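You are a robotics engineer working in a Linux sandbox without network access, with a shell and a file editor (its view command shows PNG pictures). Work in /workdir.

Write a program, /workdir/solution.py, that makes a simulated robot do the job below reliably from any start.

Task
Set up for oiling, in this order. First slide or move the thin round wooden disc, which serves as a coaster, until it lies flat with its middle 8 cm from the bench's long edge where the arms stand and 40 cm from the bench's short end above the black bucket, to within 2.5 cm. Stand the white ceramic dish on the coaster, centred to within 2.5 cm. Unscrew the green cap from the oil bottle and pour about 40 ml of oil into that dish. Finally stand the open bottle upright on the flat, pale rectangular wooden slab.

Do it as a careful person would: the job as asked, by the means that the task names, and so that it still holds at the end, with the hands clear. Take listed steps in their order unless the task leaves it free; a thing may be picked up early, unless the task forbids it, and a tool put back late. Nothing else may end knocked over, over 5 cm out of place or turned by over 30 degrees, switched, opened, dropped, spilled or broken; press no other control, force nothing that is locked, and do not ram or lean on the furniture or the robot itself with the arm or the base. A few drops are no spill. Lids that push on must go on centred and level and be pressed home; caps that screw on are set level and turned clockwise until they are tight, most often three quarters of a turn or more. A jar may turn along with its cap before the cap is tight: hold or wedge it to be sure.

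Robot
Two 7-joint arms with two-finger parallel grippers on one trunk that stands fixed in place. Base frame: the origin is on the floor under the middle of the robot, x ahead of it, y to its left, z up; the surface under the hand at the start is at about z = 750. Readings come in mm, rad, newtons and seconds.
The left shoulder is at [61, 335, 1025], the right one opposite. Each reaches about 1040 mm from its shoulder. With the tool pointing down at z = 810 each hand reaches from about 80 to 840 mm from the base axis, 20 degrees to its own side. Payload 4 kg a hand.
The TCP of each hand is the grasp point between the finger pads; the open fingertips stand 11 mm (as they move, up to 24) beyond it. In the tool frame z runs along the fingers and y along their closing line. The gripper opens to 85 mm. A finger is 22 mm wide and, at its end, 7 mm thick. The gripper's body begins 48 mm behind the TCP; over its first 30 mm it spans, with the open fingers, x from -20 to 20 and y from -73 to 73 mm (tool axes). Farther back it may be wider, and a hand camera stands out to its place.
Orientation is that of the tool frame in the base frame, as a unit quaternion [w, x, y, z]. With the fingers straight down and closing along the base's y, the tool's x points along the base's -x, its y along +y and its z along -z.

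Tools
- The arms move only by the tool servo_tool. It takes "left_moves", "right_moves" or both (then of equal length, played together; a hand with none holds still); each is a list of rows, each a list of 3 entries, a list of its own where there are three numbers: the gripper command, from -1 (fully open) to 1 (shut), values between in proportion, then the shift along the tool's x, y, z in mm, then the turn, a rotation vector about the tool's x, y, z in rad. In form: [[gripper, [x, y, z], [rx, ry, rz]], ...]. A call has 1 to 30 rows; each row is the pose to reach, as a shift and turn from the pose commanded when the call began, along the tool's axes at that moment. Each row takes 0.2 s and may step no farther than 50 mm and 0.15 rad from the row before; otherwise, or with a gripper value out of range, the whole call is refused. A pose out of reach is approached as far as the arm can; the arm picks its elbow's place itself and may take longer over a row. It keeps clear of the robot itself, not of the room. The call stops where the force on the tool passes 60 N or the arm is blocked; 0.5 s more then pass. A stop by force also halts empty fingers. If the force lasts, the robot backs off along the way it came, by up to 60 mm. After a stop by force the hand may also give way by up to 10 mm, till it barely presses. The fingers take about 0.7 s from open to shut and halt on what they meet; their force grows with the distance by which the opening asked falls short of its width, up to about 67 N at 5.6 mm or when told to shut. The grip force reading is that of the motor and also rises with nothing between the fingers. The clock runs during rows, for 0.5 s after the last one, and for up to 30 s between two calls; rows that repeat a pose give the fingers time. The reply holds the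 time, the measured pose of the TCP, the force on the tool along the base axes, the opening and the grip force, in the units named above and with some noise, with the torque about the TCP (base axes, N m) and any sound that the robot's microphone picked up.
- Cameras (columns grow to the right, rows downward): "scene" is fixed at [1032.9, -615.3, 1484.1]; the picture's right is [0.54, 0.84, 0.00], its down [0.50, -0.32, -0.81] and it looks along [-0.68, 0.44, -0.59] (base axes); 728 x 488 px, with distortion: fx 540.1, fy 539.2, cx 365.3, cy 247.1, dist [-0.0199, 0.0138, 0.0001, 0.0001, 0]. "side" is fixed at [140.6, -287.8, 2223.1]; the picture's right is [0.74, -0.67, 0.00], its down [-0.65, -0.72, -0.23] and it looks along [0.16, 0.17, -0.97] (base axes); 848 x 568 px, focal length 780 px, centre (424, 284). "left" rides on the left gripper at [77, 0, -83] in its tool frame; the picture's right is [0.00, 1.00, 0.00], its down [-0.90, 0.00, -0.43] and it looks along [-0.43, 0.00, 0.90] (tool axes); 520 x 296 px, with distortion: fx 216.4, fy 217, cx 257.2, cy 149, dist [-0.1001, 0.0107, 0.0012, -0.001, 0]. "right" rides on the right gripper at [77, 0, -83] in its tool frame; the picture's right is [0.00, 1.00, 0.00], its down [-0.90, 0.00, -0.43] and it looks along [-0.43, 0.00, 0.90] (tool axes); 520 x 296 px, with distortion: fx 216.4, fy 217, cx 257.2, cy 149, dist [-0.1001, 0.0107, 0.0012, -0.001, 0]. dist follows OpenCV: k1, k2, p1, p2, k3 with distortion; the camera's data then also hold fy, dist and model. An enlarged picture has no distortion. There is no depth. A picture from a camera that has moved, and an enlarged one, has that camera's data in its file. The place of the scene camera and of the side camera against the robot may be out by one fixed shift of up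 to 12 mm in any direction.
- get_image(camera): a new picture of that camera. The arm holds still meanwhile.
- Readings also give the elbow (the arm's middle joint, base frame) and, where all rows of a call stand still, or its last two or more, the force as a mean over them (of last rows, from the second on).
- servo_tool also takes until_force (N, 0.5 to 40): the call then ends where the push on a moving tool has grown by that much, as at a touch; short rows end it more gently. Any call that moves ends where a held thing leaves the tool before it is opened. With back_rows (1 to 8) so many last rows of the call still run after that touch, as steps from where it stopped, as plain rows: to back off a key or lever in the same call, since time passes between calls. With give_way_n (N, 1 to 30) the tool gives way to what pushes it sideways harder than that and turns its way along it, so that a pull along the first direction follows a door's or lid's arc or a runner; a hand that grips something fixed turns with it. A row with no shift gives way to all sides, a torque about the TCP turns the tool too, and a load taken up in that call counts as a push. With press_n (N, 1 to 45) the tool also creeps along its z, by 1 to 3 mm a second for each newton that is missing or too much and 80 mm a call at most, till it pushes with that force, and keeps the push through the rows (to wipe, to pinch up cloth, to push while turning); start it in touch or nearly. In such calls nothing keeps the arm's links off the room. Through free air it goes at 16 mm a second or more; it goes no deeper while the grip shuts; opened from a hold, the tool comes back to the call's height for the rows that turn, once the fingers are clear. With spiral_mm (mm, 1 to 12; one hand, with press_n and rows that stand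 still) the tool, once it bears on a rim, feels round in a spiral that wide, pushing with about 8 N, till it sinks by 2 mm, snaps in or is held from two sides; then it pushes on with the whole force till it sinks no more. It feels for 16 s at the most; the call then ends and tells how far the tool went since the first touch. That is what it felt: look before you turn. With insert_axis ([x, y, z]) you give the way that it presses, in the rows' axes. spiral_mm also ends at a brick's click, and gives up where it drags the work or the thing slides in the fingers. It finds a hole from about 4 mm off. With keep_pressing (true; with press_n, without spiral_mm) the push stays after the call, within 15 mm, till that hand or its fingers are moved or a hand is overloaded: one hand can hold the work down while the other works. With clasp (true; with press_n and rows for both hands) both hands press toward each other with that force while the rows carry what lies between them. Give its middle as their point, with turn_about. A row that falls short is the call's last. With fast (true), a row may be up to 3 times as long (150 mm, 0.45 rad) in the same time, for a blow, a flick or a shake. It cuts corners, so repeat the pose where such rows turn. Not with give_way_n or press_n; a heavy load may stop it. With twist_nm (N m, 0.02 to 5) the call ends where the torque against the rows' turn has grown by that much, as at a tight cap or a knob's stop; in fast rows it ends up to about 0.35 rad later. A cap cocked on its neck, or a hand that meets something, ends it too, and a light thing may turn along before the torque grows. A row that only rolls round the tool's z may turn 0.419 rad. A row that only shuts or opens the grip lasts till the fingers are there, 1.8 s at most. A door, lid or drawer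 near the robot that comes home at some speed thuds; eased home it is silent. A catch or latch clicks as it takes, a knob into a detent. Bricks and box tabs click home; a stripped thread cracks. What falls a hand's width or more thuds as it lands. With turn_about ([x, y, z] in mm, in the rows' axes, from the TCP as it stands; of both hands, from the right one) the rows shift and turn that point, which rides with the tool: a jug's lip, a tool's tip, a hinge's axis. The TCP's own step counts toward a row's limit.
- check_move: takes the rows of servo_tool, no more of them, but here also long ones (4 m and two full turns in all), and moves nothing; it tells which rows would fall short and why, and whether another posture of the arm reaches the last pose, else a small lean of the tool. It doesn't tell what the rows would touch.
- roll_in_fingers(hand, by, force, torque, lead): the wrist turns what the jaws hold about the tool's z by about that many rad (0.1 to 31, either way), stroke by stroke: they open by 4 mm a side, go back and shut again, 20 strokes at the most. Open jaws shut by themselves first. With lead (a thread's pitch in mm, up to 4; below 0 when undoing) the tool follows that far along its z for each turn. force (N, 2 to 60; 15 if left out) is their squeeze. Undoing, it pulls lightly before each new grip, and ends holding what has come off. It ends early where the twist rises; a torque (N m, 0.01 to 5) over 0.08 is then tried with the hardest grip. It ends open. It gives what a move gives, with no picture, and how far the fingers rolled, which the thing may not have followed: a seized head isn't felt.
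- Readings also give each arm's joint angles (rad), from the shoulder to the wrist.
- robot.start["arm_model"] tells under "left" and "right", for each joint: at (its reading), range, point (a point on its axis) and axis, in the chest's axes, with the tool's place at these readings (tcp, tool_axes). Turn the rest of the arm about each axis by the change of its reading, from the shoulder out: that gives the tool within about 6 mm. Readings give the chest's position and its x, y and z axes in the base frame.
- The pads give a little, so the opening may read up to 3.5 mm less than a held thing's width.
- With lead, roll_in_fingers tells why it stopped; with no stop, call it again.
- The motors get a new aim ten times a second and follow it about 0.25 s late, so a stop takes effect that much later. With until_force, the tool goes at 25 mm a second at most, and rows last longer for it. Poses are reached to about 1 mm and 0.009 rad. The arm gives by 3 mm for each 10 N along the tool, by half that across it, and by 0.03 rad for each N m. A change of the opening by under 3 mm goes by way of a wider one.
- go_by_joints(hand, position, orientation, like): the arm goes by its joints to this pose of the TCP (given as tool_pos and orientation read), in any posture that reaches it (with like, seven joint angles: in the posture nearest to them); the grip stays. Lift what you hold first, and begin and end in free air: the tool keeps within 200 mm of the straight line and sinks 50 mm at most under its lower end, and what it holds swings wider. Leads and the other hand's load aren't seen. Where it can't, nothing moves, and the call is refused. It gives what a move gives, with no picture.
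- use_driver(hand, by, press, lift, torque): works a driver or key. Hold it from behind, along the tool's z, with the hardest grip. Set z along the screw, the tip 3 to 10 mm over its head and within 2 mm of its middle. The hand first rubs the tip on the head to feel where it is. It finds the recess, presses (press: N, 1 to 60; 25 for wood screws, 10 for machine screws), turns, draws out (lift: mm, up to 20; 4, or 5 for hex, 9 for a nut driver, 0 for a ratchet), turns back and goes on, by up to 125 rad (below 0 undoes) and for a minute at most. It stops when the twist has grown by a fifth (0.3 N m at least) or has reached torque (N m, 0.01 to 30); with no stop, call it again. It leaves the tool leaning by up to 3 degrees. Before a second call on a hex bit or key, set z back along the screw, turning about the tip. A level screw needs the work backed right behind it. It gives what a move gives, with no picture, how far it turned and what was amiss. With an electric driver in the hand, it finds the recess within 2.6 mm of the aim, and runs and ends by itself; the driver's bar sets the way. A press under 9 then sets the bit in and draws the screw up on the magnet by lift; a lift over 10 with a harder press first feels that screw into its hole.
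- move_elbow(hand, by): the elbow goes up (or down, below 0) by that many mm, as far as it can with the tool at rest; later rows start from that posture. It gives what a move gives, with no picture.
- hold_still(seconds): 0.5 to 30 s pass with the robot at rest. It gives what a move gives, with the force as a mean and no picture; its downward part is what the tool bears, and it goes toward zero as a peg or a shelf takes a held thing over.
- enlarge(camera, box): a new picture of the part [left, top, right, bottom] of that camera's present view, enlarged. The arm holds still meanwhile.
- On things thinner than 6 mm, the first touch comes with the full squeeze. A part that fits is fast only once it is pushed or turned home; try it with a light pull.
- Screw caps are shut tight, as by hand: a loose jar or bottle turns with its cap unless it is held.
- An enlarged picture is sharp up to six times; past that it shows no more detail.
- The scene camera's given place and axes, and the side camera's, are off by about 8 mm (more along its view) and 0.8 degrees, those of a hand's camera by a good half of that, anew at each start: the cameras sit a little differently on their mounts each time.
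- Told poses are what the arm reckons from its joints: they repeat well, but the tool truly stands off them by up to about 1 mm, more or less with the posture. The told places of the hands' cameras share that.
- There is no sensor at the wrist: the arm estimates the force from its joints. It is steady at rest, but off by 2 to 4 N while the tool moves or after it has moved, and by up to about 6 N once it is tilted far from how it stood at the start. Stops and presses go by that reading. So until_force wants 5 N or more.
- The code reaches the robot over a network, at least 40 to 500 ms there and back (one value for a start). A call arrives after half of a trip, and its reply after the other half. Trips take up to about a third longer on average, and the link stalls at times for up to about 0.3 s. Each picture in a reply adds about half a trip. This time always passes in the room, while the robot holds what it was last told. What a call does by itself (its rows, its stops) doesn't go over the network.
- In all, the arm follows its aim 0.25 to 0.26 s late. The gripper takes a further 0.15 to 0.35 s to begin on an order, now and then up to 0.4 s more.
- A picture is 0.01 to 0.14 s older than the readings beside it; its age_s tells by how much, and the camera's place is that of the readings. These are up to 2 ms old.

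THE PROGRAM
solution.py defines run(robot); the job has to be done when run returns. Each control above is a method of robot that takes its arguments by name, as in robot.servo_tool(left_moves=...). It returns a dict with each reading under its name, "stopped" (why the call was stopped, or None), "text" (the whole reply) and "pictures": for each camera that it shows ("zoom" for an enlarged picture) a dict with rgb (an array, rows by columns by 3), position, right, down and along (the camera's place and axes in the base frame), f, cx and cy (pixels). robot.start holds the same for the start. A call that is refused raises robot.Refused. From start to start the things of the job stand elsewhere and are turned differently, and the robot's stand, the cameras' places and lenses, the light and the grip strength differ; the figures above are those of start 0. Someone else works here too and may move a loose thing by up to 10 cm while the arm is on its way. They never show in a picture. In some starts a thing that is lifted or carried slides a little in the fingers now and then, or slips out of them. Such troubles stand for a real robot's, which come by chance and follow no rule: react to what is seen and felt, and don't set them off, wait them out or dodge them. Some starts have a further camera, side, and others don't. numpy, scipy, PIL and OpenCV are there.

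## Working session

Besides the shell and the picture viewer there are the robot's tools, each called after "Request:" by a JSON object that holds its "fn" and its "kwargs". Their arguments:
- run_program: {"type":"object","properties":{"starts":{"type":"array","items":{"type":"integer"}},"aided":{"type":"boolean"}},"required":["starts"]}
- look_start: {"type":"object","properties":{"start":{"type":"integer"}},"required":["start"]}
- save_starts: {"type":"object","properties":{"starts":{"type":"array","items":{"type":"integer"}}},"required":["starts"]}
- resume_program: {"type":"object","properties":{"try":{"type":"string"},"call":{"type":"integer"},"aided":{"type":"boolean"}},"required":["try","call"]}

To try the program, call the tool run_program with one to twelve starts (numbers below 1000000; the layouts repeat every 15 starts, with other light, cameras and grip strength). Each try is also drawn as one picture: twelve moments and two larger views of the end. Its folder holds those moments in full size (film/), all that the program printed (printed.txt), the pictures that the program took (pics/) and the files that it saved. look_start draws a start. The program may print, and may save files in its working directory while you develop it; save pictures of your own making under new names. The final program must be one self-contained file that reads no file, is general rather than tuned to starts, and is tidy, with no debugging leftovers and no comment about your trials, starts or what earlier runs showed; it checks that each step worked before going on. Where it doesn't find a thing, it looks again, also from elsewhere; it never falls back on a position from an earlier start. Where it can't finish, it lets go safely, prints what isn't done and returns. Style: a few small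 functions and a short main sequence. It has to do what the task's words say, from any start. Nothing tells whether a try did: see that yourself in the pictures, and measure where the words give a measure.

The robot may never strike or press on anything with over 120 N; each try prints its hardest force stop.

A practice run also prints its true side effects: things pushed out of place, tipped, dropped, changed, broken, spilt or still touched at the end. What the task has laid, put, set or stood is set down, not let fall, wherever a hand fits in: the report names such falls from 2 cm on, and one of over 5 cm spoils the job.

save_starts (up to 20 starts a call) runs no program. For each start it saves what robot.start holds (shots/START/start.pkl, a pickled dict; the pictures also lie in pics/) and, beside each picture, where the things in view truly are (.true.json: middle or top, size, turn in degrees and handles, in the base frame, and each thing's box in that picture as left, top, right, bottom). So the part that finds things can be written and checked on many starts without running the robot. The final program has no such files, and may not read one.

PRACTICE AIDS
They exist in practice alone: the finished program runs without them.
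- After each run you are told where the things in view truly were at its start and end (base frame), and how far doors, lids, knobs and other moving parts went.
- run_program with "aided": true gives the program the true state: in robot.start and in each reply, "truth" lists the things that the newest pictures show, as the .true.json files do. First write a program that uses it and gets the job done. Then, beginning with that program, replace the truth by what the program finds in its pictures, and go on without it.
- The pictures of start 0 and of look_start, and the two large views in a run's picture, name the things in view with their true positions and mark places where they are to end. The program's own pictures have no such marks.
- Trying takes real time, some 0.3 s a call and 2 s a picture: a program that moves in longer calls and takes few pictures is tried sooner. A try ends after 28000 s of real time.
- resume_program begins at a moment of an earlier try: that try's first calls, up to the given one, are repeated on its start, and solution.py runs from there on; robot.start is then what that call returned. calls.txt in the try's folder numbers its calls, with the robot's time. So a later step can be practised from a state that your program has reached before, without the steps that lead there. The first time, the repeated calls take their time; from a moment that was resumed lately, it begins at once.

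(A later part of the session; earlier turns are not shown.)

View /workdir/my/scene0.png

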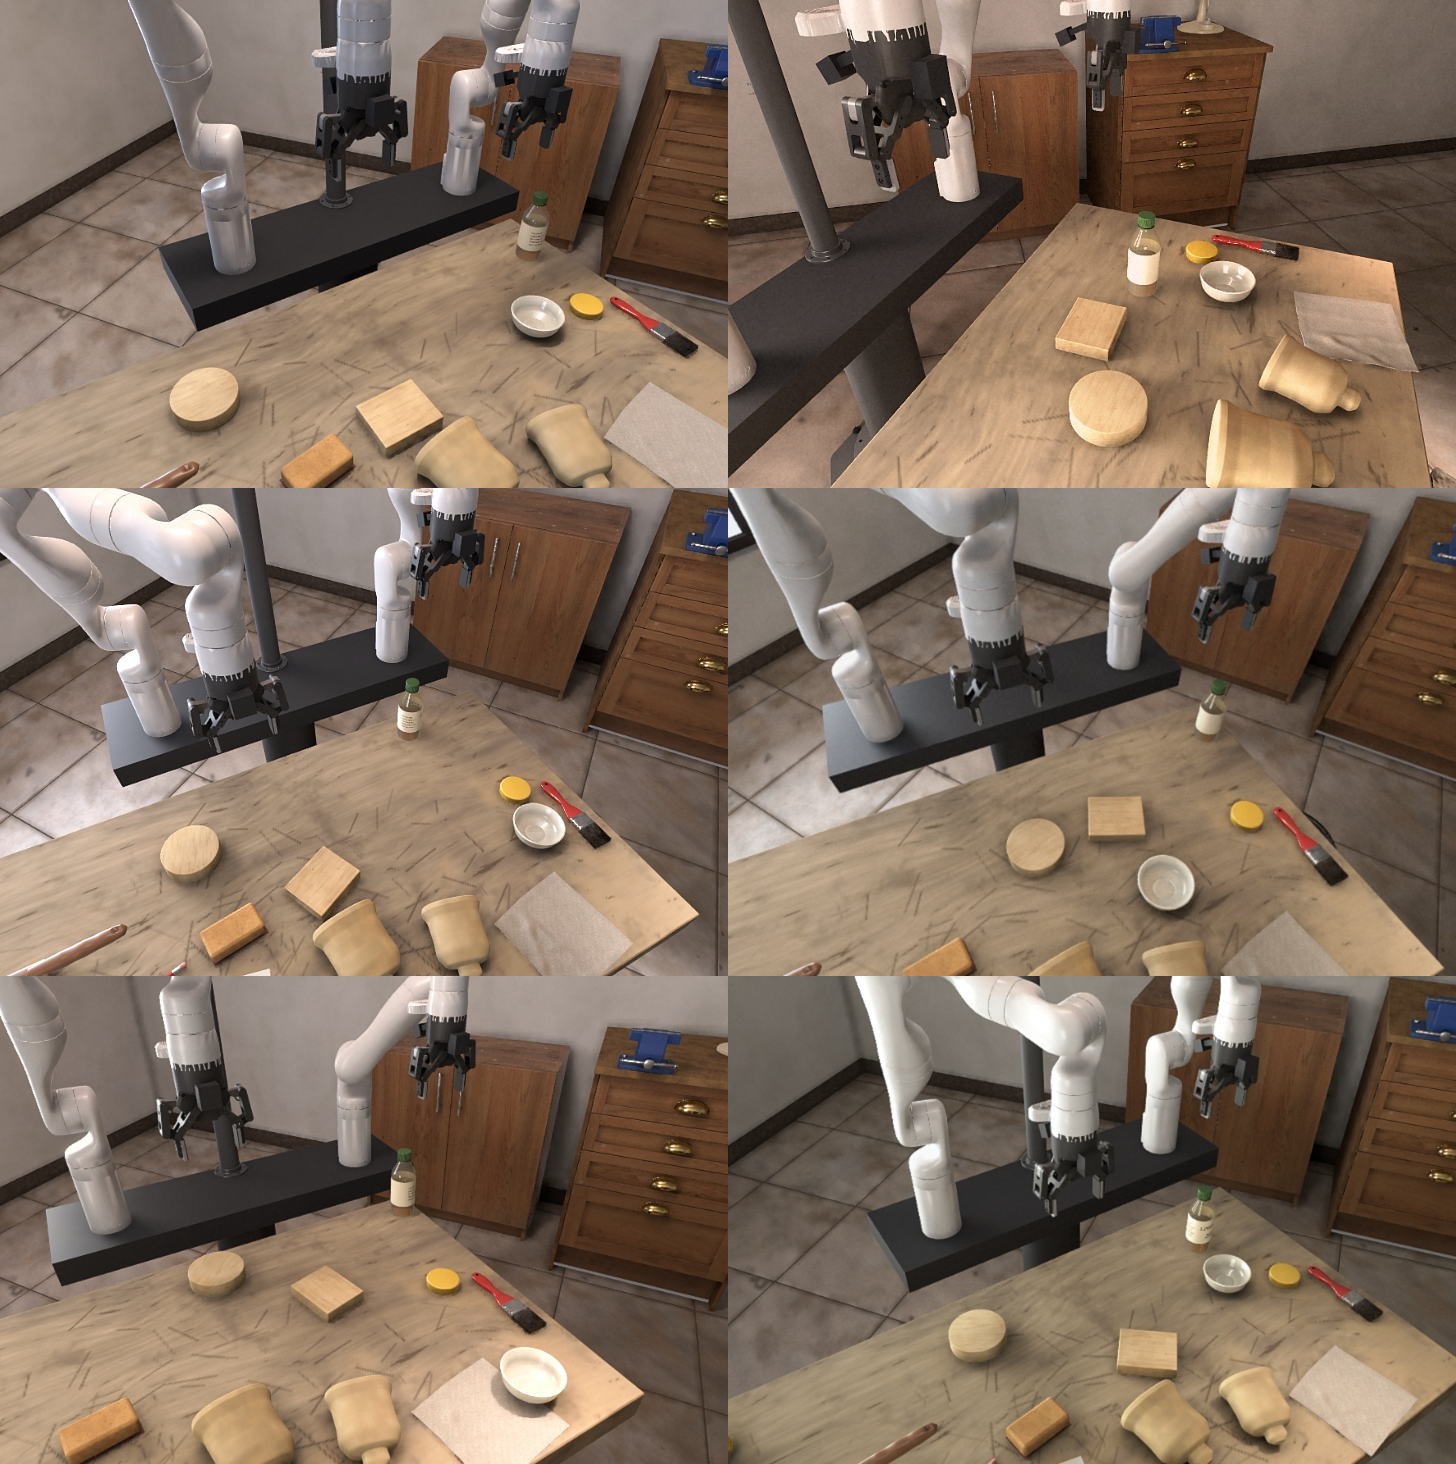

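```bash
cd /workdir; cat > /tmp/mont.py <<'E'
import cv2,numpy as np
ims=[cv2.imread(f'shots/{s}/pics/000_left.png') for s in range(15)]
cv2.imwrite(f'my/left.png',np.vstack([np.hstack(ims[i:i+3]) for i in range(0,15,3)]))
ims=[cv2.imread(f'shots/{s}/pics/000_side.png') for s in (1,4,8,10)]
cv2.imwrite(f'my/side.png',np.vstack([np.hstack(ims[i:i+2]) for i in (0,2)]))
E
python3 /tmp/mont.py
```

```text
(no output)
```

View /workdir/my/left.png

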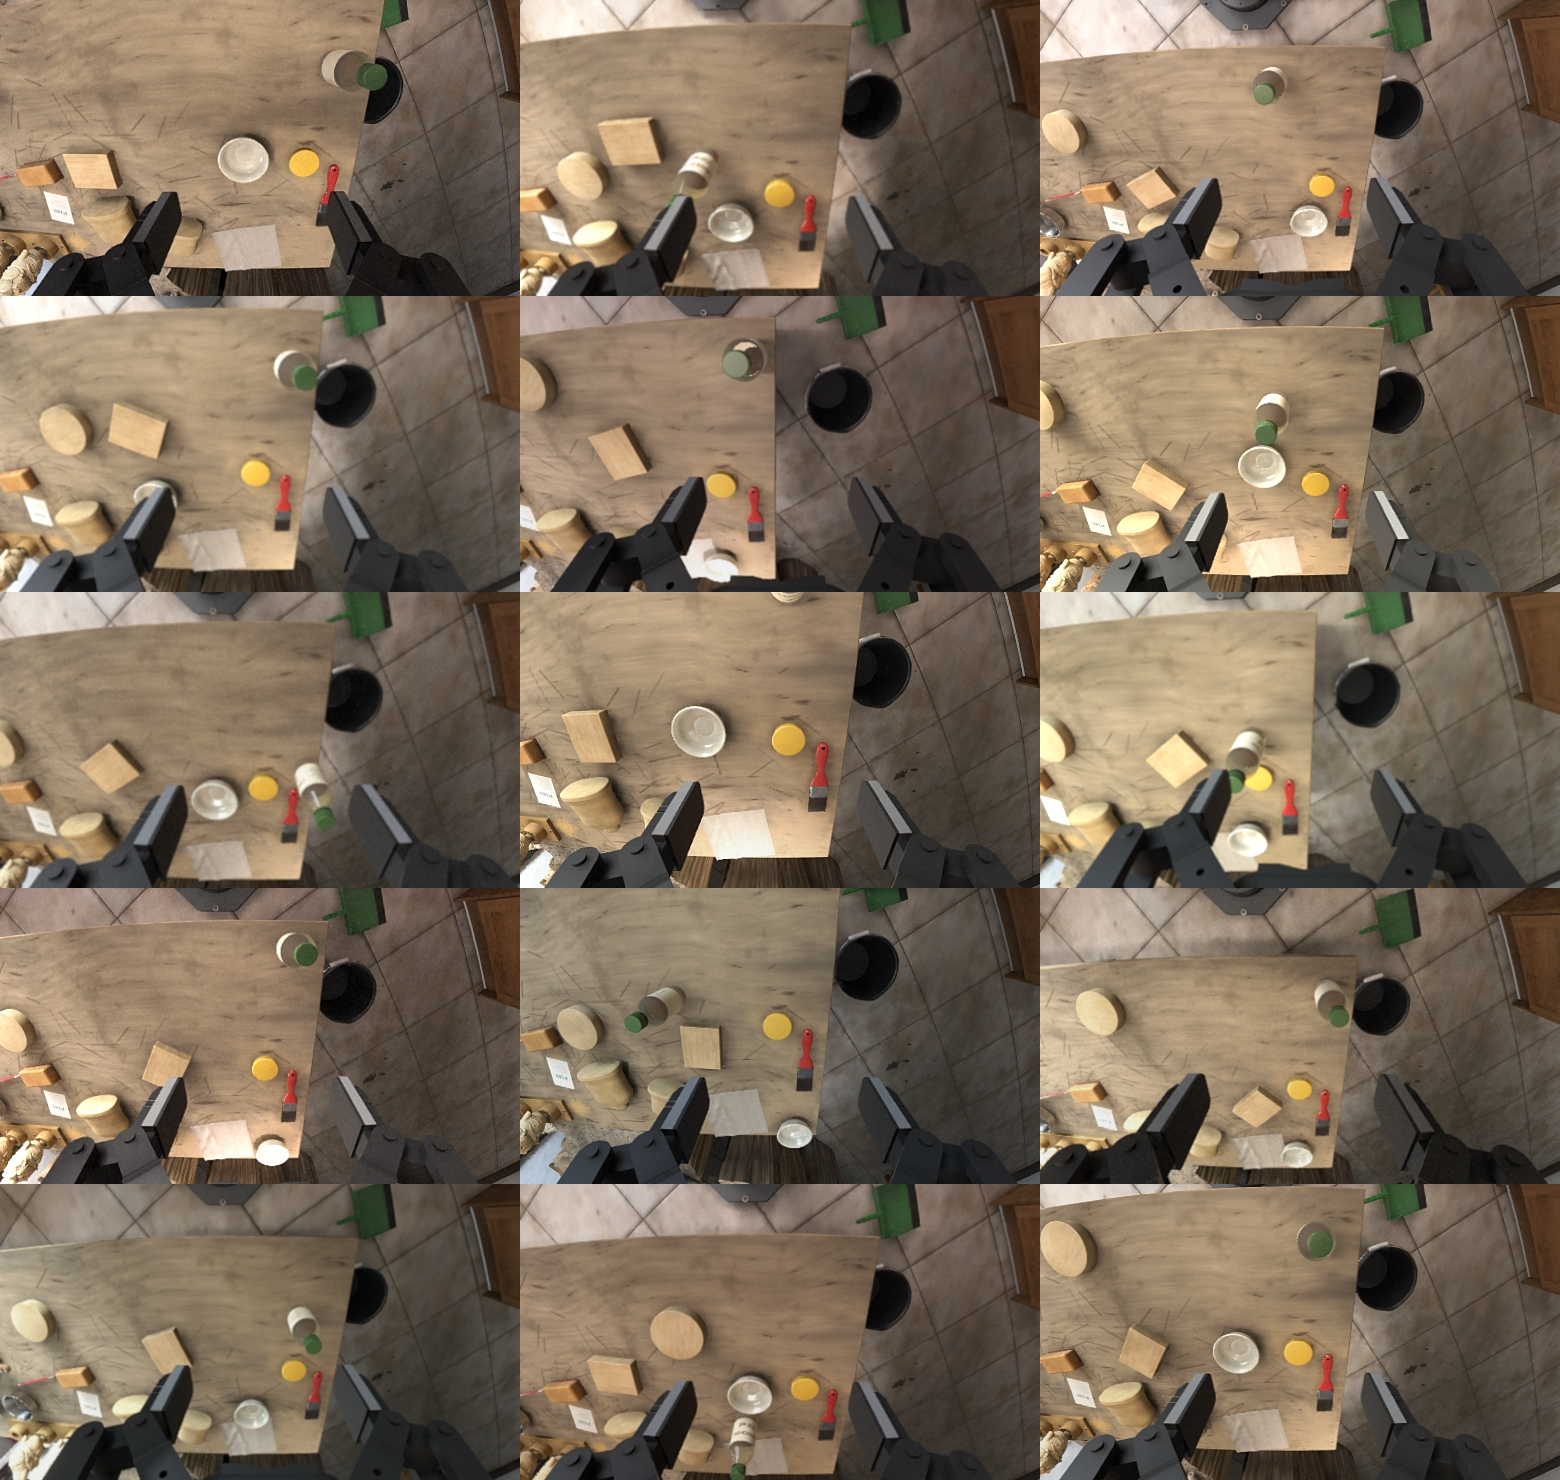

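View /workdir/my/side.png

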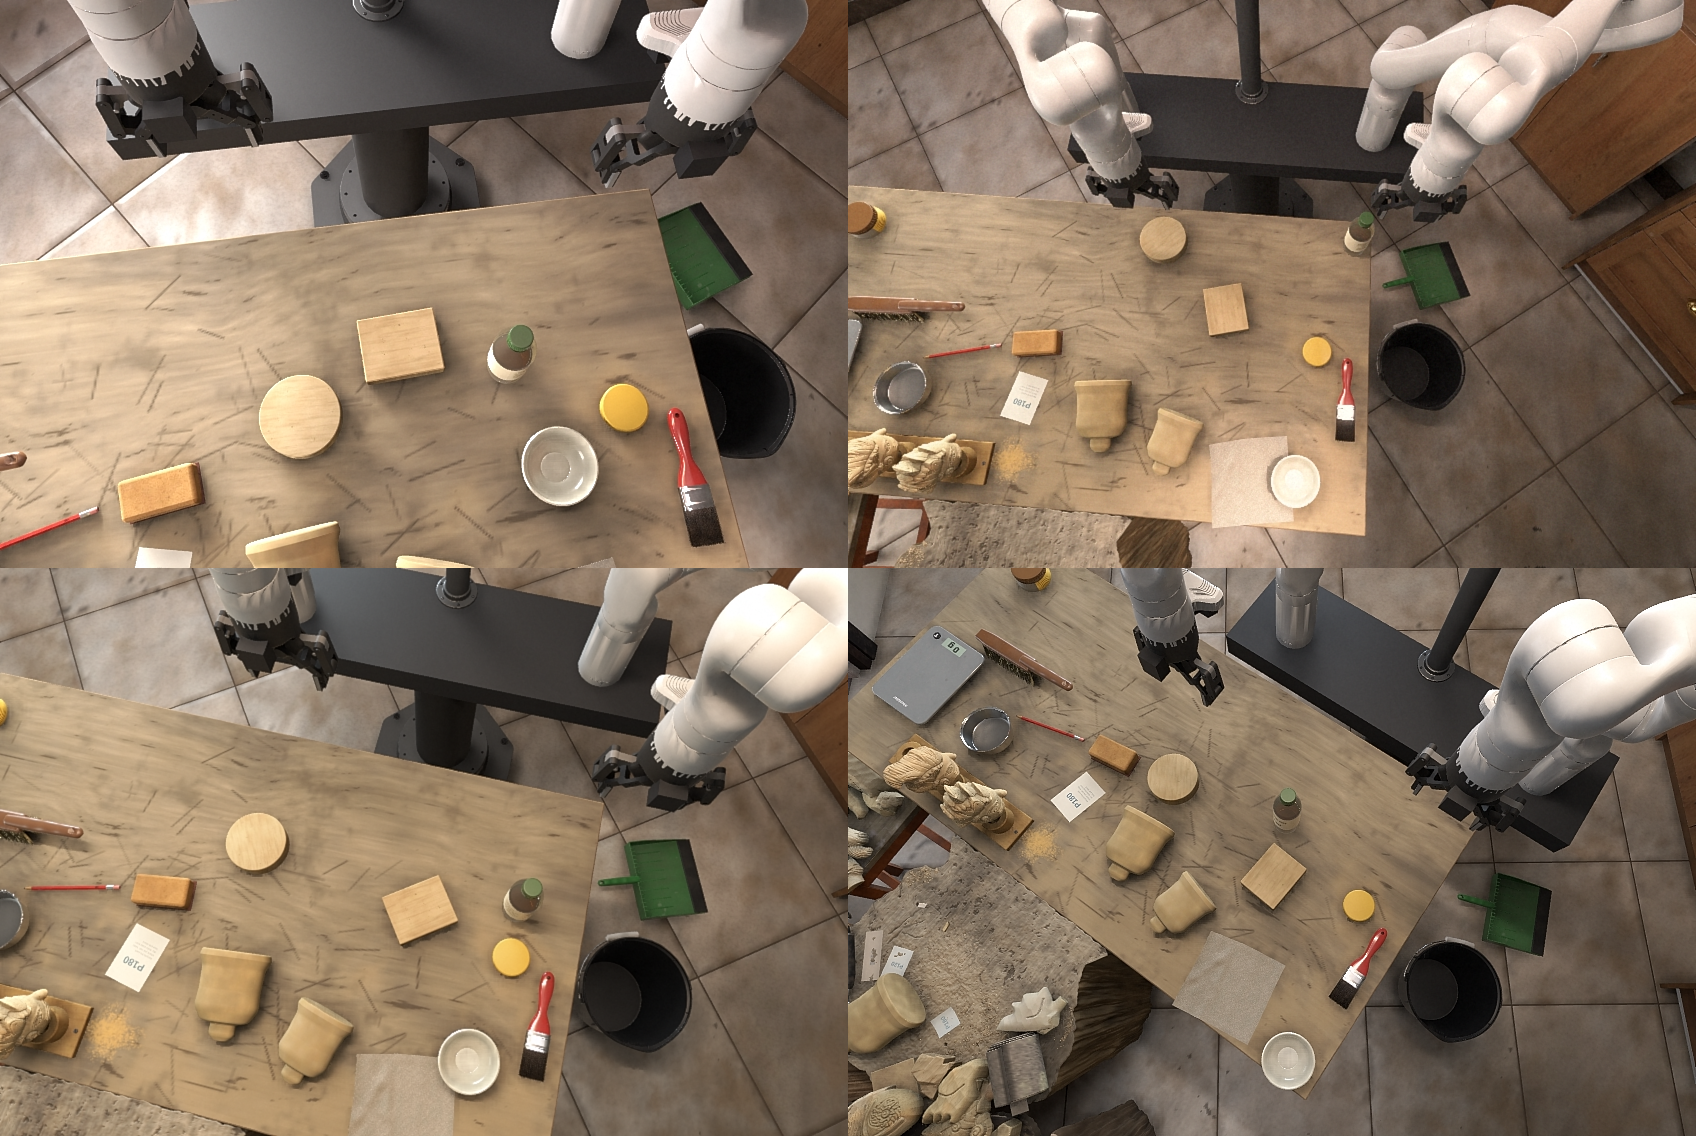

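```bash
cd /workdir; cat > solution.py <<'E'
import os, json, numpy as np
def run(robot):
    print(os.getcwd(), os.listdir('.'), os.path.exists('/workdir/my'))
    print(json.dumps(robot.start.get('truth'), default=str))
    print([a for a in dir(robot) if not a.startswith('_')])
    r = robot.enlarge(camera='scene', box=[480, 180, 600, 270])
    print({k: v for k, v in r.items() if k != 'pictures'})
    print({k: (v if k != 'rgb' else v.shape) for k, v in r['pictures']['zoom'].items()})
    r = robot.enlarge(camera='scene', box=[480, 275, 600, 355])
    r = robot.enlarge(camera='left', box=[200, 120, 300, 200])
    print({k: (v if k != 'rgb' else v.shape) for k, v in r['pictures']['zoom'].items()})
    r = robot.enlarge(camera='left', box=[0, 0, 520, 296])
    print({k: (v if k != 'rgb' else v.shape) for k, v in r['pictures']['zoom'].items()})
    r = robot.servo_tool(left_moves=[[-1, [0, 0, -10], [0, 0, 0]]])
    print({k: v for k, v in r.items() if k not in ('pictures', 'truth')}, list(r['pictures']))
    r = robot.check_move(left_moves=[[-1, [-500, 0, 270], [0, 0, 0]]])
    print(r)
    r = robot.check_move(left_moves=[[-1, [0, 0, 200], [0, -1.4, 0]]])
    print(r)
    r = robot.hold_still(seconds=1)
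    print(r['text'])
E
```

```text
(no output)
```

Request:
{"fn": "run_program", "kwargs": {"starts": [0], "aided": true}}

```text
start 0: the program ran to its end; ended at 6 s after 8 calls; force stops 0; side effects: none; picture: runs/002_start0/film.png
truly, at the start (base frame, mm): thin plinth middle [413.0, -517.0, 765.0], turned 1.0 degrees; carving bench top [610.0, -350.0, 750.0], turned -90.0 degrees; oil dish middle [571.0, 83.0, 771.0], turned 153.0 degrees; oil bottle middle [395.0, 248.0, 829.0], turned -162.0 degrees; square plinth middle [607.0, -265.0, 762.0], turned 89.0 degrees; oil bottle cap middle [395.0, 248.0, 903.0], turned -162.0 degrees; wax cake middle [590.0, 210.0, 759.0], turned -90.0 degrees; paint brush middle [690.0, 280.0, 757.0], turned 0.0 degrees
truly, at the end (base frame, mm): thin plinth middle [413.0, -517.0, 765.0], turned 1.0 degrees; carving bench top [610.0, -350.0, 750.0], turned -90.0 degrees; oil dish middle [571.0, 83.0, 771.0], turned 153.0 degrees; oil bottle middle [395.0, 248.0, 829.0], turned -162.0 degrees; square plinth middle [607.0, -265.0, 762.0], turned 89.0 degrees; oil bottle cap middle [395.0, 248.0, 903.0], turned -162.0 degrees; wax cake middle [590.0, 210.0, 759.0], turned -90.0 degrees; paint brush middle [690.0, 280.0, 757.0], turned 0.0 degrees
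5.0]}, {'name': 'oil bottle cap', 'centre': [395.0, 248.0, 903.0], 'size': [30.0, 30.0, 16.0], 'yaw': -162.0, 'tilt': 0, 'foot_top_z': [895.0, 911.0]}, {'name': 'wax cake', 'centre': [590.0, 210.0, 759.0], 'size': [65.0, 65.0, 18.0], 'yaw': -90.0, 'tilt': 0, 'foot_top_z': [750.0, 768.0]}, {'name': 'paint brush', 'centre': [690.0, 280.0, 757.0], 'size': [176.0, 41.0, 13.0], 'yaw': 0.0, 'tilt': 0, 'foot_top_z': [750.0, 763.0], 'handles': [[639.0, 280.0, 756.0]]}], 'pictures': {}}
{'stopped': None, 'text': 'every row is in reach', 'every row is in reach': '', 'truth': [{'name': 'thin plinth', 'centre': [413.0, -517.0, 765.0], 'size': [110.0, 110.0, 30.0], 'yaw': 1.0, 'tilt': 0, 'foot_top_z': [750.0, 780.0]}, {'name': 'carving bench', 'top': [610.0, -350.0, 750.0], 'size': [1340.0, 690.0], 'yaw': -90.0}, {'name': 'oil dish', 'centre': [571.0, 83.0, 771.0], 'size': [100.0, 98.0, 41.0], 'yaw': 153.0, 'tilt': 0, 'foot_top_z': [750.0, 791.0]}, {'name': 'oil bottle', 'centre': [395.0, 248.0, 829.0], 'size': [56.0, 56.0, 158.0], 'yaw': -162.0, 'tilt': 0, 'foot_top_z': [750.0, 908.0]}, {'name': 'square plinth', 'centre': [607.0, -265.0, 762.0], 'size': [110.0, 90.0, 25.0], 'yaw': 89.0, 'tilt': 0, 'foot_top_z': [750.0, 775.0]}, {'name': 'oil bottle cap', 'centre': [395.0, 248.0, 903.0], 'size': [30.0, 30.0, 16.0], 'yaw': -162.0, 'tilt': 0, 'foot_top_z': [895.0, 911.0]}, {'name': 'wax cake', 'centre': [590.0, 210.0, 759.0], 'size': [65.0, 65.0, 18.0], 'yaw': -90.0, 'tilt': 0, 'foot_top_z': [750.0, 768.0]}, {'name': 'paint brush', 'centre': [690.0, 280.0, 757.0], 'size': [176.0, 41.0, 13.0], 'yaw': 0.0, 'tilt': 0, 'foot_top_z': [750.0, 763.0], 'handles': [[639.0, 280.0, 756.0]]}], 'pictures': {}}
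t: 5.8
left_tool_pos: [447.2, 109.0, 1087.3]
left_orientation: [0.0, 0.0, 1.0, 0.001]
left_wrist_force: [-0.7, 0.8, 0.3]
left_mean force: [-0.83, 0.69, 0.27]
left_ft_torque: [-0.18, -0.02, -0.13]
left_finger_gap: 85.1
left_grasp_force: 0.0
left_joint angles: [0.222, 0.356, -0.442, 1.325, 0.15, 1.494, 2.489]
left_elbow: [202.1, 304.0, 1420.0]
right_tool_pos: [407.5, -212.8, 1109.1]
right_orientation: [0.0, 0.0, 1.0, 0.0]
right_wrist_force: [0.1, 0.1, 0.1]
right_mean force: [0.11, 0.06, 0.08]
right_ft_torque: [0.13, 0.04, 0.02]
right_finger_gap: 85.1
right_grasp_force: 0.0
right_joint angles: [-0.602, 0.347, -1.295, 1.492, 0.333, 1.552, 2.459]
right_elbow: [168.1, -415.9, 1423.1]
chest position: [-0.2, -0.0, 1025.0]
chest axes: [[1.0, 0.0, 0.0], [0.0, 1.0, 0.0], [0.0, 0.0, 1.0]]
```

```bash
cd /workdir; ls -R runs | head -40; cut -c1-700 runs/002_start0/printed.txt | head -12; cat runs/002_start0/calls.txt
```

```text
runs:
002_start0

runs/002_start0:
calls.txt
film
film.png
pics
printed.txt
solution.py

runs/002_start0/film:
00_0s.png
01_0s.png
02_0s.png
03_6s.png
04_6s.png
05_6s.png
06_6s.png
07_6s.png
08_6s.png
09_6s.png
10_6s.png
11_6s.png

runs/002_start0/pics:
000_left.json
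000_left.png
000_right.json
000_right.png
000_scene.json
000_scene.png
000_side.json
000_side.png
001_zoom.json
001_zoom.png
002_zoom.json
002_zoom.png
003_zoom.json
003_zoom.png
/workdir/runs/002_start0 ['.link', 'solution.py', 'printed.txt', 'pics'] True
[{"name": "thin plinth", "centre": [413.0, -517.0, 765.0], "size": [110.0, 110.0, 30.0], "yaw": 1.0, "tilt": 0, "foot_top_z": [750.0, 780.0]}, {"name": "carving bench", "top": [610.0, -350.0, 750.0], "size": [1340.0, 690.0], "yaw": -90.0}, {"name": "oil dish", "centre": [571.0, 83.0, 771.0], "size": [100.0, 98.0, 41.0], "yaw": 153.0, "tilt": 0, "foot_top_z": [750.0, 791.0]}, {"name": "oil bottle", "centre": [395.0, 248.0, 829.0], "size": [56.0, 56.0, 158.0], "yaw": -162.0, "tilt": 0, "foot_top_z": [750.0, 908.0]}, {"name": "square plinth", "centre": [607.0, -265.0, 762.0], "size": [110.0, 90.0, 25.0], "yaw": 89.0, "tilt": 0, "foot_top_z": [750.0, 775.0]}, {"name": "oil bottle cap", "centre":
['Refused', 'start']
{'stopped': None, 'text': '5.37 times; it has an f, cx and cy of its own', '5.37 times; it has an f, cx and cy of its own': '', 'truth': [{'name': 'thin plinth', 'centre': [413.0, -517.0, 765.0], 'size': [110.0, 110.0, 30.0], 'yaw': 1.0, 'tilt': 0, 'foot_top_z': [750.0, 780.0]}, {'name': 'carving bench', 'top': [610.0, -350.0, 750.0], 'size': [1340.0, 690.0], 'yaw': -90.0}, {'name': 'oil dish', 'centre': [571.0, 83.0, 771.0], 'size': [100.0, 98.0, 41.0], 'yaw': 153.0, 'tilt': 0, 'foot_top_z': [750.0, 791.0]}, {'name': 'oil bottle', 'centre': [395.0, 248.0, 829.0], 'size': [56.0, 56.0, 158.0], 'yaw': -162.0, 'tilt': 0, 'foot_top_z': [750.0, 908.0]}, {'name': 'square plinth', 'centre': [607.0,
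{'position': array([1032.9, -615.3, 1484.1]), 'right': array([0.5435, 0.8394, 0.    ]), 'down': array([ 0.4974, -0.3221, -0.8055]), 'along': array([-0.6762,  0.4378, -0.5925]), 'f': 2898.2, 'cx': -576.0, 'cy': 361.9, 'age_s': 0.11, 'rgb': (485, 728, 3)}
{'position': array([ 370.3,  108.8, 1159.8]), 'right': array([9.0e-04, 1.0e+00, 1.8e-03]), 'down': array([ 0.9033, -0.0015,  0.429 ]), 'along': array([ 0.429 ,  0.0012, -0.9033]), 'f': 793.1, 'cx': 286.8, 'cy': 106.7, 'age_s': 0.107, 'rgb': (295, 520, 3)}
{'position': array([ 370.3,  108.8, 1159.8]), 'right': array([8.0e-04, 1.0e+00, 1.8e-03]), 'down': array([ 0.9033, -0.0015,  0.429 ]), 'along': array([ 0.429 ,  0.0012, -0.9033]), 'f': 170.6, 'cx': 254.1, 'cy': 150.0, 'age_s': 0.136, 'rgb': (295, 520, 3)}
{'stopped': None, 'text': "t: 3.2\nleft_tool_pos: [447.2, 109.0, 1087.6]\nleft_orientation: [0.0, 0.0, 1.0, 0.0]\nleft_wrist_force: [-0.8, 0.7, -0.1]\nleft_ft_torque: [-0.21, -0.02, -0.07]\nleft_finger_gap: 85.1\nleft_grasp_force: 0.1\nleft_joint angles: [0.222, 0.356, -0.442, 1.325, 0.15, 1.494, 2.489]\nleft_elbow: [202.1, 304.0, 1420.0]\nright_tool_pos: [407.5, -212.8, 1109.1]\nright_orientation: [0.0, 0.0, 1.0, 0.0]\nright_wrist_force: [0.1, 0.1, -0.1]\nright_ft_torque: [0.1, 0.02, 0.1]\nright_finger_gap: 85.1\nright_grasp_force: 0.0\nright_joint angles: [-0.602, 0.347, -1.295, 1.492, 0.333, 1.552, 2.459]\nright_elbow: [168.1, -415.9, 1423.1]\nleft joints allow a turn about the tool's z o
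{'stopped': None, 'text': 'left hand would fall short: row 1 (row 1: joint 4 at its end (1 is at the shoulder); short by 249.0 mm and 0.0 rad; no clear posture reaches the last pose from here)', 'left hand would fall short': 'row 1 (row 1: joint 4 at its end (1 is at the shoulder); short by 249.0 mm and 0.0 rad; no clear posture reaches the last pose from here)', 'truth': [{'name': 'thin plinth', 'centre': [413.0, -517.0, 765.0], 'size': [110.0, 110.0, 30.0], 'yaw': 1.0, 'tilt': 0, 'foot_top_z': [750.0, 780.0]}, {'name': 'carving bench', 'top': [610.0, -350.0, 750.0], 'size': [1340.0, 690.0], 'yaw': -90.0}, {'name': 'oil dish', 'centre': [571.0, 83.0, 771.0], 'size': [100.0, 98.0, 41.0], 'ya
{'stopped': None, 'text': 'every row is in reach', 'every row is in reach': '', 'truth': [{'name': 'thin plinth', 'centre': [413.0, -517.0, 765.0], 'size': [110.0, 110.0, 30.0], 'yaw': 1.0, 'tilt': 0, 'foot_top_z': [750.0, 780.0]}, {'name': 'carving bench', 'top': [610.0, -350.0, 750.0], 'size': [1340.0, 690.0], 'yaw': -90.0}, {'name': 'oil dish', 'centre': [571.0, 83.0, 771.0], 'size': [100.0, 98.0, 41.0], 'yaw': 153.0, 'tilt': 0, 'foot_top_z': [750.0, 791.0]}, {'name': 'oil bottle', 'centre': [395.0, 248.0, 829.0], 'size': [56.0, 56.0, 158.0], 'yaw': -162.0, 'tilt': 0, 'foot_top_z': [750.0, 908.0]}, {'name': 'square plinth', 'centre': [607.0, -265.0, 762.0], 'size': [110.0, 90.0, 25.0], 'y
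t: 5.8
left_tool_pos: [447.2, 109.0, 1087.3]
1 0.2 s enlarge
2 0.8 s enlarge
3 1.4 s enlarge
4 1.9 s enlarge
5 3.2 s servo_tool
6 3.5 s check_move
7 3.9 s check_move
8 5.8 s hold_still
```

```bash
cd /workdir; sed -n 8p runs/002_start0/printed.txt | cut -c600-1300; python3 -c "
import cv2,numpy as np
a=[cv2.imread(f'runs/002_start0/pics/00{i}_zoom.png') for i in (1,2,3,4)]
top=np.hstack(a[:2]); b=np.hstack(a[2:]); b=np.pad(b,((0,0),(0,top.shape[1]-b.shape[1]),(0,0)))
cv2.imwrite('my/z.png',np.vstack([top,b]))"
```

```text
3, 1.552, 2.459]\nright_elbow: [168.1, -415.9, 1423.1]\nleft joints allow a turn about the tool's z of: [1.222, -5.934]\nchest position: [-0.2, -0.0, 1025.0]\nchest axes: [[1.0, 0.0, 0.0], [0.0, 1.0, 0.0], [0.0, 0.0, 1.0]]", 't': 3.2, 'left_tool_pos': [447.2, 109.0, 1087.6], 'left_orientation': [0.0, 0.0, 1.0, 0.0], 'left_wrist_force': [-0.8, 0.7, -0.1], 'left_ft_torque': [-0.21, -0.02, -0.07], 'left_finger_gap': 85.1, 'left_grasp_force': 0.1, 'left_joint angles': [0.222, 0.356, -0.442, 1.325, 0.15, 1.494, 2.489], 'left_elbow': [202.1, 304.0, 1420.0], 'right_tool_pos': [407.5, -212.8, 1109.1], 'right_orientation': [0.0, 0.0, 1.0, 0.0], 'right_wrist_force': [0.1, 0.1, -0.1], 'right_ft_torque':
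```

View /workdir/my/z.png

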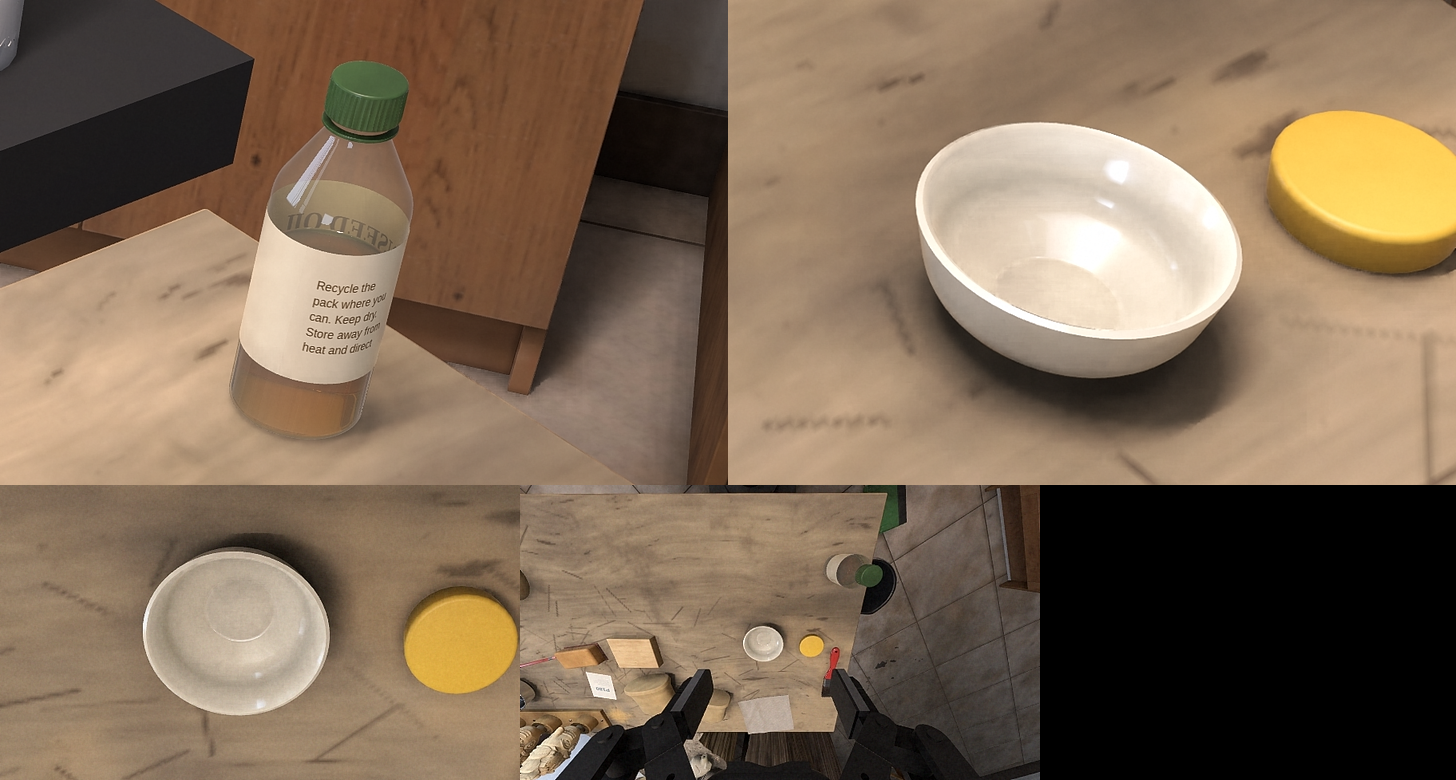

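Request:
{"fn": "look_start", "kwargs": {"start": 10}}

```text
t: 0.0
left_tool_pos: [428.7, 166.2, 1129.2]
left_orientation: [0.001, 0.001, 1.0, -0.001]
left_wrist_force: [0.0, 0.0, 0.0]
left_ft_torque: [0.0, 0.0, 0.0]
left_finger_gap: 85.1
left_grasp_force: 0.0
left_joint angles: [-0.202, 0.319, -0.894, 1.328, 0.246, 1.606, 2.487]
left_elbow: [183.1, 363.0, 1426.2]
right_tool_pos: [468.0, -276.9, 1083.3]
right_orientation: [0.001, 0.001, 1.0, 0.0]
right_wrist_force: [0.0, 0.0, 0.0]
right_ft_torque: [0.0, 0.0, 0.0]
right_finger_gap: 85.1
right_grasp_force: 0.1
right_joint angles: [-0.663, 0.517, -1.304, 1.438, 0.497, 1.555, 2.529]
right_elbow: [213.0, -462.0, 1394.1]
chest position: [-0.1, -0.0, 1024.7]
chest axes: [[1.0, -0.0002, 0.0], [0.0002, 1.0, 0.0], [0.0, 0.0, 1.0]]
pictures: runs/003_start10/pics/000_scene.png, runs/003_start10/pics/000_right.png, runs/003_start10/pics/000_left.png, runs/003_start10/pics/000_side.png
```

View /workdir/runs/003_start10/pics/000_side.png

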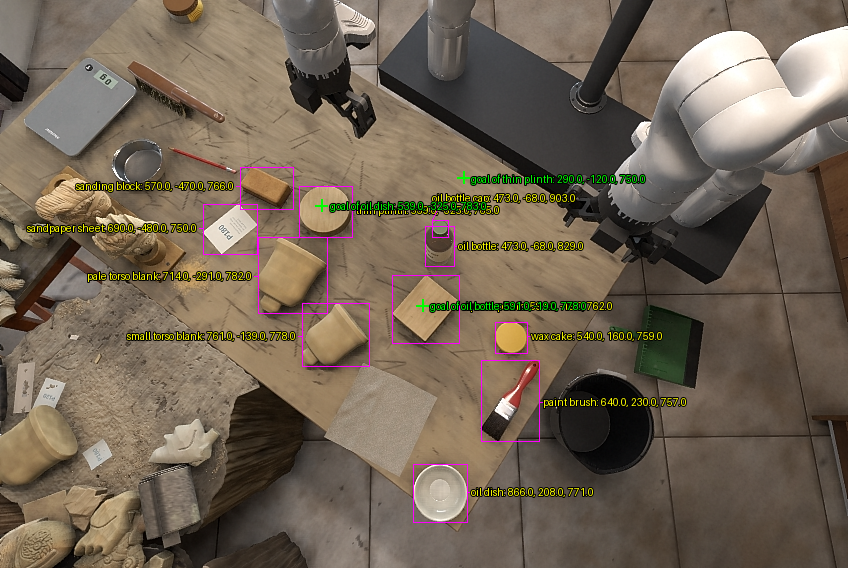

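```bash
cd /workdir; mkdir -p dev; cat > dev/lib.py <<'E'
import numpy as np, json
from scipy.spatial.transform import Rotation as Rot
UP = np.array([0, 0, 1.])
def unit(v): v = np.asarray(v, float); return v / np.linalg.norm(v)
def heading(az): return np.array([np.cos(az), np.sin(az), 0.])
def tool_axes(az, pitch):
    """fingers point along azimuth az, pitch below level; camera on top (pitch 90: camera ahead)"""
    z = heading(az) * np.cos(pitch) - UP * np.sin(pitch)
    x = heading(az) * np.sin(pitch) + UP * np.cos(pitch)
    return np.column_stack([x, np.cross(z, x), z])
def down(az=np.pi): return tool_axes(az, np.pi / 2)
class Rig:
    def __init__(s, robot):
        s.robot = robot; s.r = dict(robot.start); s.truth = {}
        s.note(robot.start)
        s.grip = {h: np.clip(1 - 2 * s.r[h + '_finger_gap'] / 85, -1, 1) for h in ('left', 'right')}
    def note(s, r):
        s.r.update(r)
        for t in r.get('truth') or []: s.truth[t['name']] = t
        return r
    def call(s, name, **k): return s.note(getattr(s.robot, name)(**k))
    def pose(s, h):
        w, x, y, z = s.r[h + '_orientation']
        return np.array(s.r[h + '_tool_pos'], float), Rot.from_quat([x, y, z, w]).as_matrix()
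    def rows(s, h, poses, grip):
        p0, R0 = s.pose(h)
        return [[float(grip), (R0.T @ (p - p0)).tolist(), Rot.from_matrix(R0.T @ R).as_rotvec().tolist()] for p, R in poses]
    def path(s, h, way, step=40, turn=0.13):
        p0, R0 = s.pose(h); out = []
        for p, R in way:
            p = p0 if p is None else np.asarray(p, float); R = R0 if R is None else R
            w = Rot.from_matrix(R @ R0.T).as_rotvec()
            n = max(1, int(np.ceil(max(np.linalg.norm(p - p0) / step, np.linalg.norm(w) / turn))))
            out += [(p0 + (p - p0) * k / n, Rot.from_rotvec(w * k / n).as_matrix() @ R0) for k in range(1, n + 1)]
            p0, R0 = p, R
        return out
    def play(s, h, poses, grip=None, **k):
        if grip is not None: s.grip[h] = grip
        for i in range(0, len(poses), 30):
            r = s.call('servo_tool', **{h + '_moves': s.rows(h, poses[i:i + 30], s.grip[h])}, **k)
            if r['stopped']: print('  stopped:', r['stopped']); break
        return r
    def move(s, h, p=None, R=None, grip=None, step=40, turn=0.13, **k):
        return s.play(h, s.path(h, [(p, R)], step, turn), grip, **k)
    def fingers(s, h, gap):
        s.grip[h] = float(np.clip(1 - 2 * gap / 85, -1, 1))
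        return s.call('servo_tool', **{h + '_moves': [[s.grip[h], [0, 0, 0], [0, 0, 0]]]})
    def show(s, h, tag=''):
        r = s.r
        print(tag, 't', r['t'], h, r[h + '_tool_pos'], 'F', r[h + '_wrist_force'], 'T', r[h + '_ft_torque'], 'gap', r[h + '_finger_gap'], r[h + '_grasp_force'], 'q', r[h + '_joint angles'], 'elb', r[h + '_elbow'])
    def true(s, name, cam=None):
        if cam: s.call('get_image', camera=cam)
        t = s.truth[name]; return np.array(t.get('centre', t.get('top')), float)
    def zoom(s, cam, p, size):
        c = s.robot.start['pictures'][cam] if cam in ('scene', 'side') else s.call('get_image', camera=cam)['pictures'][cam]
        d = np.asarray(p) - c['position']; z = d @ c['along']
        u, v, hw = c['cx'] + c['f'] * (d @ c['right']) / z, c['cy'] + c['f'] * (d @ c['down']) / z, c['f'] * size / z / 2
        H, W = c['rgb'].shape[:2]
        box = [max(0, u - hw * W / H), max(0, v - hw), min(W, u + hw * W / H), min(H, v + hw)]
        return s.call('enlarge', camera=cam, box=[float(b) for b in box])['pictures']['zoom']
E
cat > solution.py <<'E'
import sys; sys.path.insert(0, '/workdir/dev')
from lib import *
def run(robot):
    g = Rig(robot)
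    b = g.true('carving bench'); goal = np.array([b[0] - 345 + 80, b[1] + 670 - 400, 0])
    d = g.true('thin plinth')
    r = g.move('right', [d[0], d[1], 830], down(), grip=0.3); g.show('right'); print(list(r['pictures']))
    g.move('right', [d[0], d[1], 785], until_force=6, step=10); g.show('right', 'touch')
    p, R = g.pose('right')
    r = g.move('right', [goal[0], goal[1], p[2]], step=15, press_n=10); g.show('right', 'drag'); print(r['text'])
    g.move('right', g.pose('right')[0] + [0, 0, 80])
    print('disc', g.true('thin plinth', 'right'), 'goal', goal)
    g.move('right', [400, -350, 1050], grip=-1)
    c = g.true('oil dish', 'left')
    az = np.arctan2(c[1] - 335, c[0] - 60)
    # closing line along the radius, tool leaning towards the dish's middle
    lean = np.radians(20); e = heading(az)
    z = e * np.sin(lean) - UP * np.cos(lean); y = -(e * np.cos(lean) + UP * np.sin(lean))
    R = np.column_stack([np.cross(y, z), y, z])
    print('R', R)
    rim = np.array([c[0], c[1], 791]) - e * 47
    tcp = rim + z * 3
    g.move('left', tcp - z * 70, R, grip=0); g.show('left')
    g.move('left', tcp, step=15, until_force=8); g.show('left')
    g.zoom('scene', tcp, 150)
    g.fingers('left', 0); g.show('left', 'grip')
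    g.zoom('scene', tcp, 150)
    print(g.truth['oil dish'])
    g.move('left', tcp + [0, 0, 50], step=10); g.show('left', 'lift')
    g.zoom('scene', tcp + [0, 0, 50], 150)
    g.call('get_image', camera='left')
    print(g.truth['oil dish'])
E
```

```text
(no output)
```

Request:
{"fn": "run_program", "kwargs": {"starts": [0], "aided": true}}

```text
start 0: the program ran to its end; ended at 30 s after 15 calls; force stops 0; side effects: oil dish is still touched; picture: runs/004_start0/film.png
truly, at the start (base frame, mm): thin plinth middle [413.0, -517.0, 765.0], turned 1.0 degrees; carving bench top [610.0, -350.0, 750.0], turned -90.0 degrees; oil dish middle [571.0, 83.0, 771.0], turned 153.0 degrees; oil bottle middle [395.0, 248.0, 829.0], turned -162.0 degrees; square plinth middle [607.0, -265.0, 762.0], turned 89.0 degrees; oil bottle cap middle [395.0, 248.0, 903.0], turned -162.0 degrees; wax cake middle [590.0, 210.0, 759.0], turned -90.0 degrees; paint brush middle [690.0, 280.0, 757.0], turned 0.0 degrees
truly, at the end (base frame, mm): thin plinth middle [345.0, -87.0, 765.0], turned 1.0 degrees; carving bench top [610.0, -350.0, 750.0], turned -90.0 degrees; oil dish middle [572.0, 82.0, 822.0], turned 152.0 degrees; oil bottle middle [395.0, 248.0, 829.0], turned -162.0 degrees; square plinth middle [607.0, -265.0, 762.0], turned 89.0 degrees; wax cake middle [590.0, 210.0, 759.0], turned -90.0 degrees; oil bottle cap middle [395.0, 248.0, 903.0], turned -162.0 degrees; paint brush middle [690.0, 280.0, 757.0], turned 0.0 degrees; small torso blank middle [811.0, -89.0, 778.0], turned 74.0 degrees; cotton rag middle [872.0, 85.0, 751.0], its own corners [[776.0, 155.0, 751.0], [807.0, -11.0, 754.0], [968.0, 14.0, 753.0], [943.0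, 180.0, 751.0]], 100% lying open; sanding block middle [620.0, -420.0, 766.0], turned -82.0 degrees; pale torso blank middle [764.0, -241.0, 782.0], turned 96.0 degrees
0.993, 1.946, 0.838, 0.908, 2.841] elb [175.8, -596.9, 1329.1]
[]
  stopped: stopped in row 4 (right hand): the force on the tool changed by as much as was asked; the commanded pose now lies on the row's line, as far along as the tool got
touch t 5.3 right [413.6, -515.8, 803.4] F [-1.0, -0.8, 2.6] T [0.14, -0.13, -0.12] gap 29.6 0.1 q [-1.094, 0.813, -0.937, 1.97, 0.901, 0.846, 2.789] elb [191.9, -602.1, 1318.0]
drag t 12.2 right [345.6, -82.7, 803.0] F [0.0, -4.3, 11.2] T [-0.15, -0.11, 0.27] gap 30.1 1.8 q [0.145, 0.738, -0.848, 2.039, 0.836, 0.763, 1.62] elb [338.0, -297.0, 1339.1]
t: 12.2
left_tool_pos: [446.9, 108.6, 1077.2]
left_orientation: [0.0, 0.0, 1.0, 0.001]
left_wrist_force: [-0.3, 0.2, 1.0]
left_ft_torque: [-0.02, 0.05, 0.15]
left_finger_gap: 85.1
left_grasp_force: 0.0
left_joint angles: [0.222, 0.36, -0.44, 1.353, 0.152, 1.463, 2.487]
left_elbow: [203.1, 303.9, 1420.0]
right_tool_pos: [345.6, -82.7, 803.0]
right_orientation: [0.001, 0.0, 1.0, -0.006]
right_wrist_force: [0.0, -4.3, 11.2]
right_ft_torque: [-0.15, -0.11, 0.27]
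right_finger_gap: 30.1
right_grasp_force: 1.8
right_joint angles: [0.145, 0.738, -0.848, 2.039, 0.836, 0.763, 1.62]
right_elbow: [338.0, -297.0, 1339.1]
right joints allow a turn about the tool's z of: [6.283, -1.745]
chest position: [-0.3, -0.0, 1025.0]
chest axes: [[1.0, 0.0, 0.0001], [0.0, 1.0, 0.0], [-0.0001, 0.0, 1.0]]
disc [345. -87. 765.] goal [345. -80.   0.]
R [[-0.44229248 -0.84278294  0.3067479 ]
 [-0.89687087  0.41561898 -0.15127294]
 [ 0.         -0.34202014 -0.93969262]]
 t 20.0 left [508.2, 114.1, 853.9] F [-1.1, 1.4, 2.4] T [-0.24, -0.06, -0.1] gap 42.4 0.0 q [0.384, 0.501, -0.08, 1.99, 0.12, 0.304, 1.47] elb [249.1, 259.1, 1394.1]
 t 23.7 left [529.4, 103.8, 788.4] F [-0.2, -0.6, 1.7] T [0.2, -0.08, 0.02] gap 42.4 0.1 q [0.415, 0.675, -0.042, 1.96, 0.148, 0.157, 1.443] elb [302.8, 229.0, 1354.0]
grip t 26.1 left [530.1, 103.4, 788.0] F [0.1, 0.0, 1.9] T [0.12, 0.07, -0.03] gap 6.4 66.3 q [0.415, 0.675, -0.042, 1.958, 0.148, 0.159, 1.443] elb [303.2, 229.1, 1353.0]
{'name': 'oil dish', 'centre': [572.0, 82.0, 771.0], 'size': [100.0, 98.0, 41.0], 'yaw': 152.0, 'tilt': 2, 'foot_top_z': [749.0, 794.0]}
lift t 28.8 left [529.7, 103.4, 838.3] F [-0.8, -0.1, 0.1] T [0.11, 0.21, -0.08] gap 6.4 66.0 q [0.407, 0.569, -0.054, 1.925, 0.093, 0.298, 1.499] elb [270.0, 244.8, 1379.9]
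{'name': 'oil dish', 'centre': [572.0, 82.0, 822.0], 'size': [100.0, 98.0, 41.0], 'yaw': 152.0, 'tilt': 2, 'foot_top_z': [800.0, 844.0]}
```

```bash
cd /workdir; cat > dev/mont.py <<'E'
import sys, glob, cv2, numpy as np
# usage: mont.py out cols width files...
out, cols, W = sys.argv[1], int(sys.argv[2]), int(sys.argv[3])
ims = []
for f in sys.argv[4:]:
    a = cv2.imread(f); a = cv2.resize(a, (W, int(a.shape[0] * W / a.shape[1])), interpolation=cv2.INTER_AREA if a.shape[1] > W else cv2.INTER_CUBIC)
    cv2.putText(a, f.replace('runs/', '').replace('pics/', '')[-34:-4], (3, 12), 0, 0.4, (0, 255, 255), 1); ims.append(a)
H = max(a.shape[0] for a in ims)
ims = [np.pad(a, ((0, H - a.shape[0]), (0, 0), (0, 0))) for a in ims]
while len(ims) % cols: ims.append(ims[0] * 0)
cv2.imwrite(out, np.vstack([np.hstack(ims[i:i + cols]) for i in range(0, len(ims), cols)]))
E
ls runs/004_start0/pics/*.png; python3 dev/mont.py my/m.png 2 520 runs/004_start0/pics/00[3-9]*.png
```

```text
runs/004_start0/pics/000_left.png
runs/004_start0/pics/000_right.png
runs/004_start0/pics/000_scene.png
runs/004_start0/pics/000_side.png
runs/004_start0/pics/007_right.png
runs/004_start0/pics/009_left.png
runs/004_start0/pics/013_zoom.png
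runs/004_start0/pics/016_zoom.png
runs/004_start0/pics/018_zoom.png
runs/004_start0/pics/019_left.png
```

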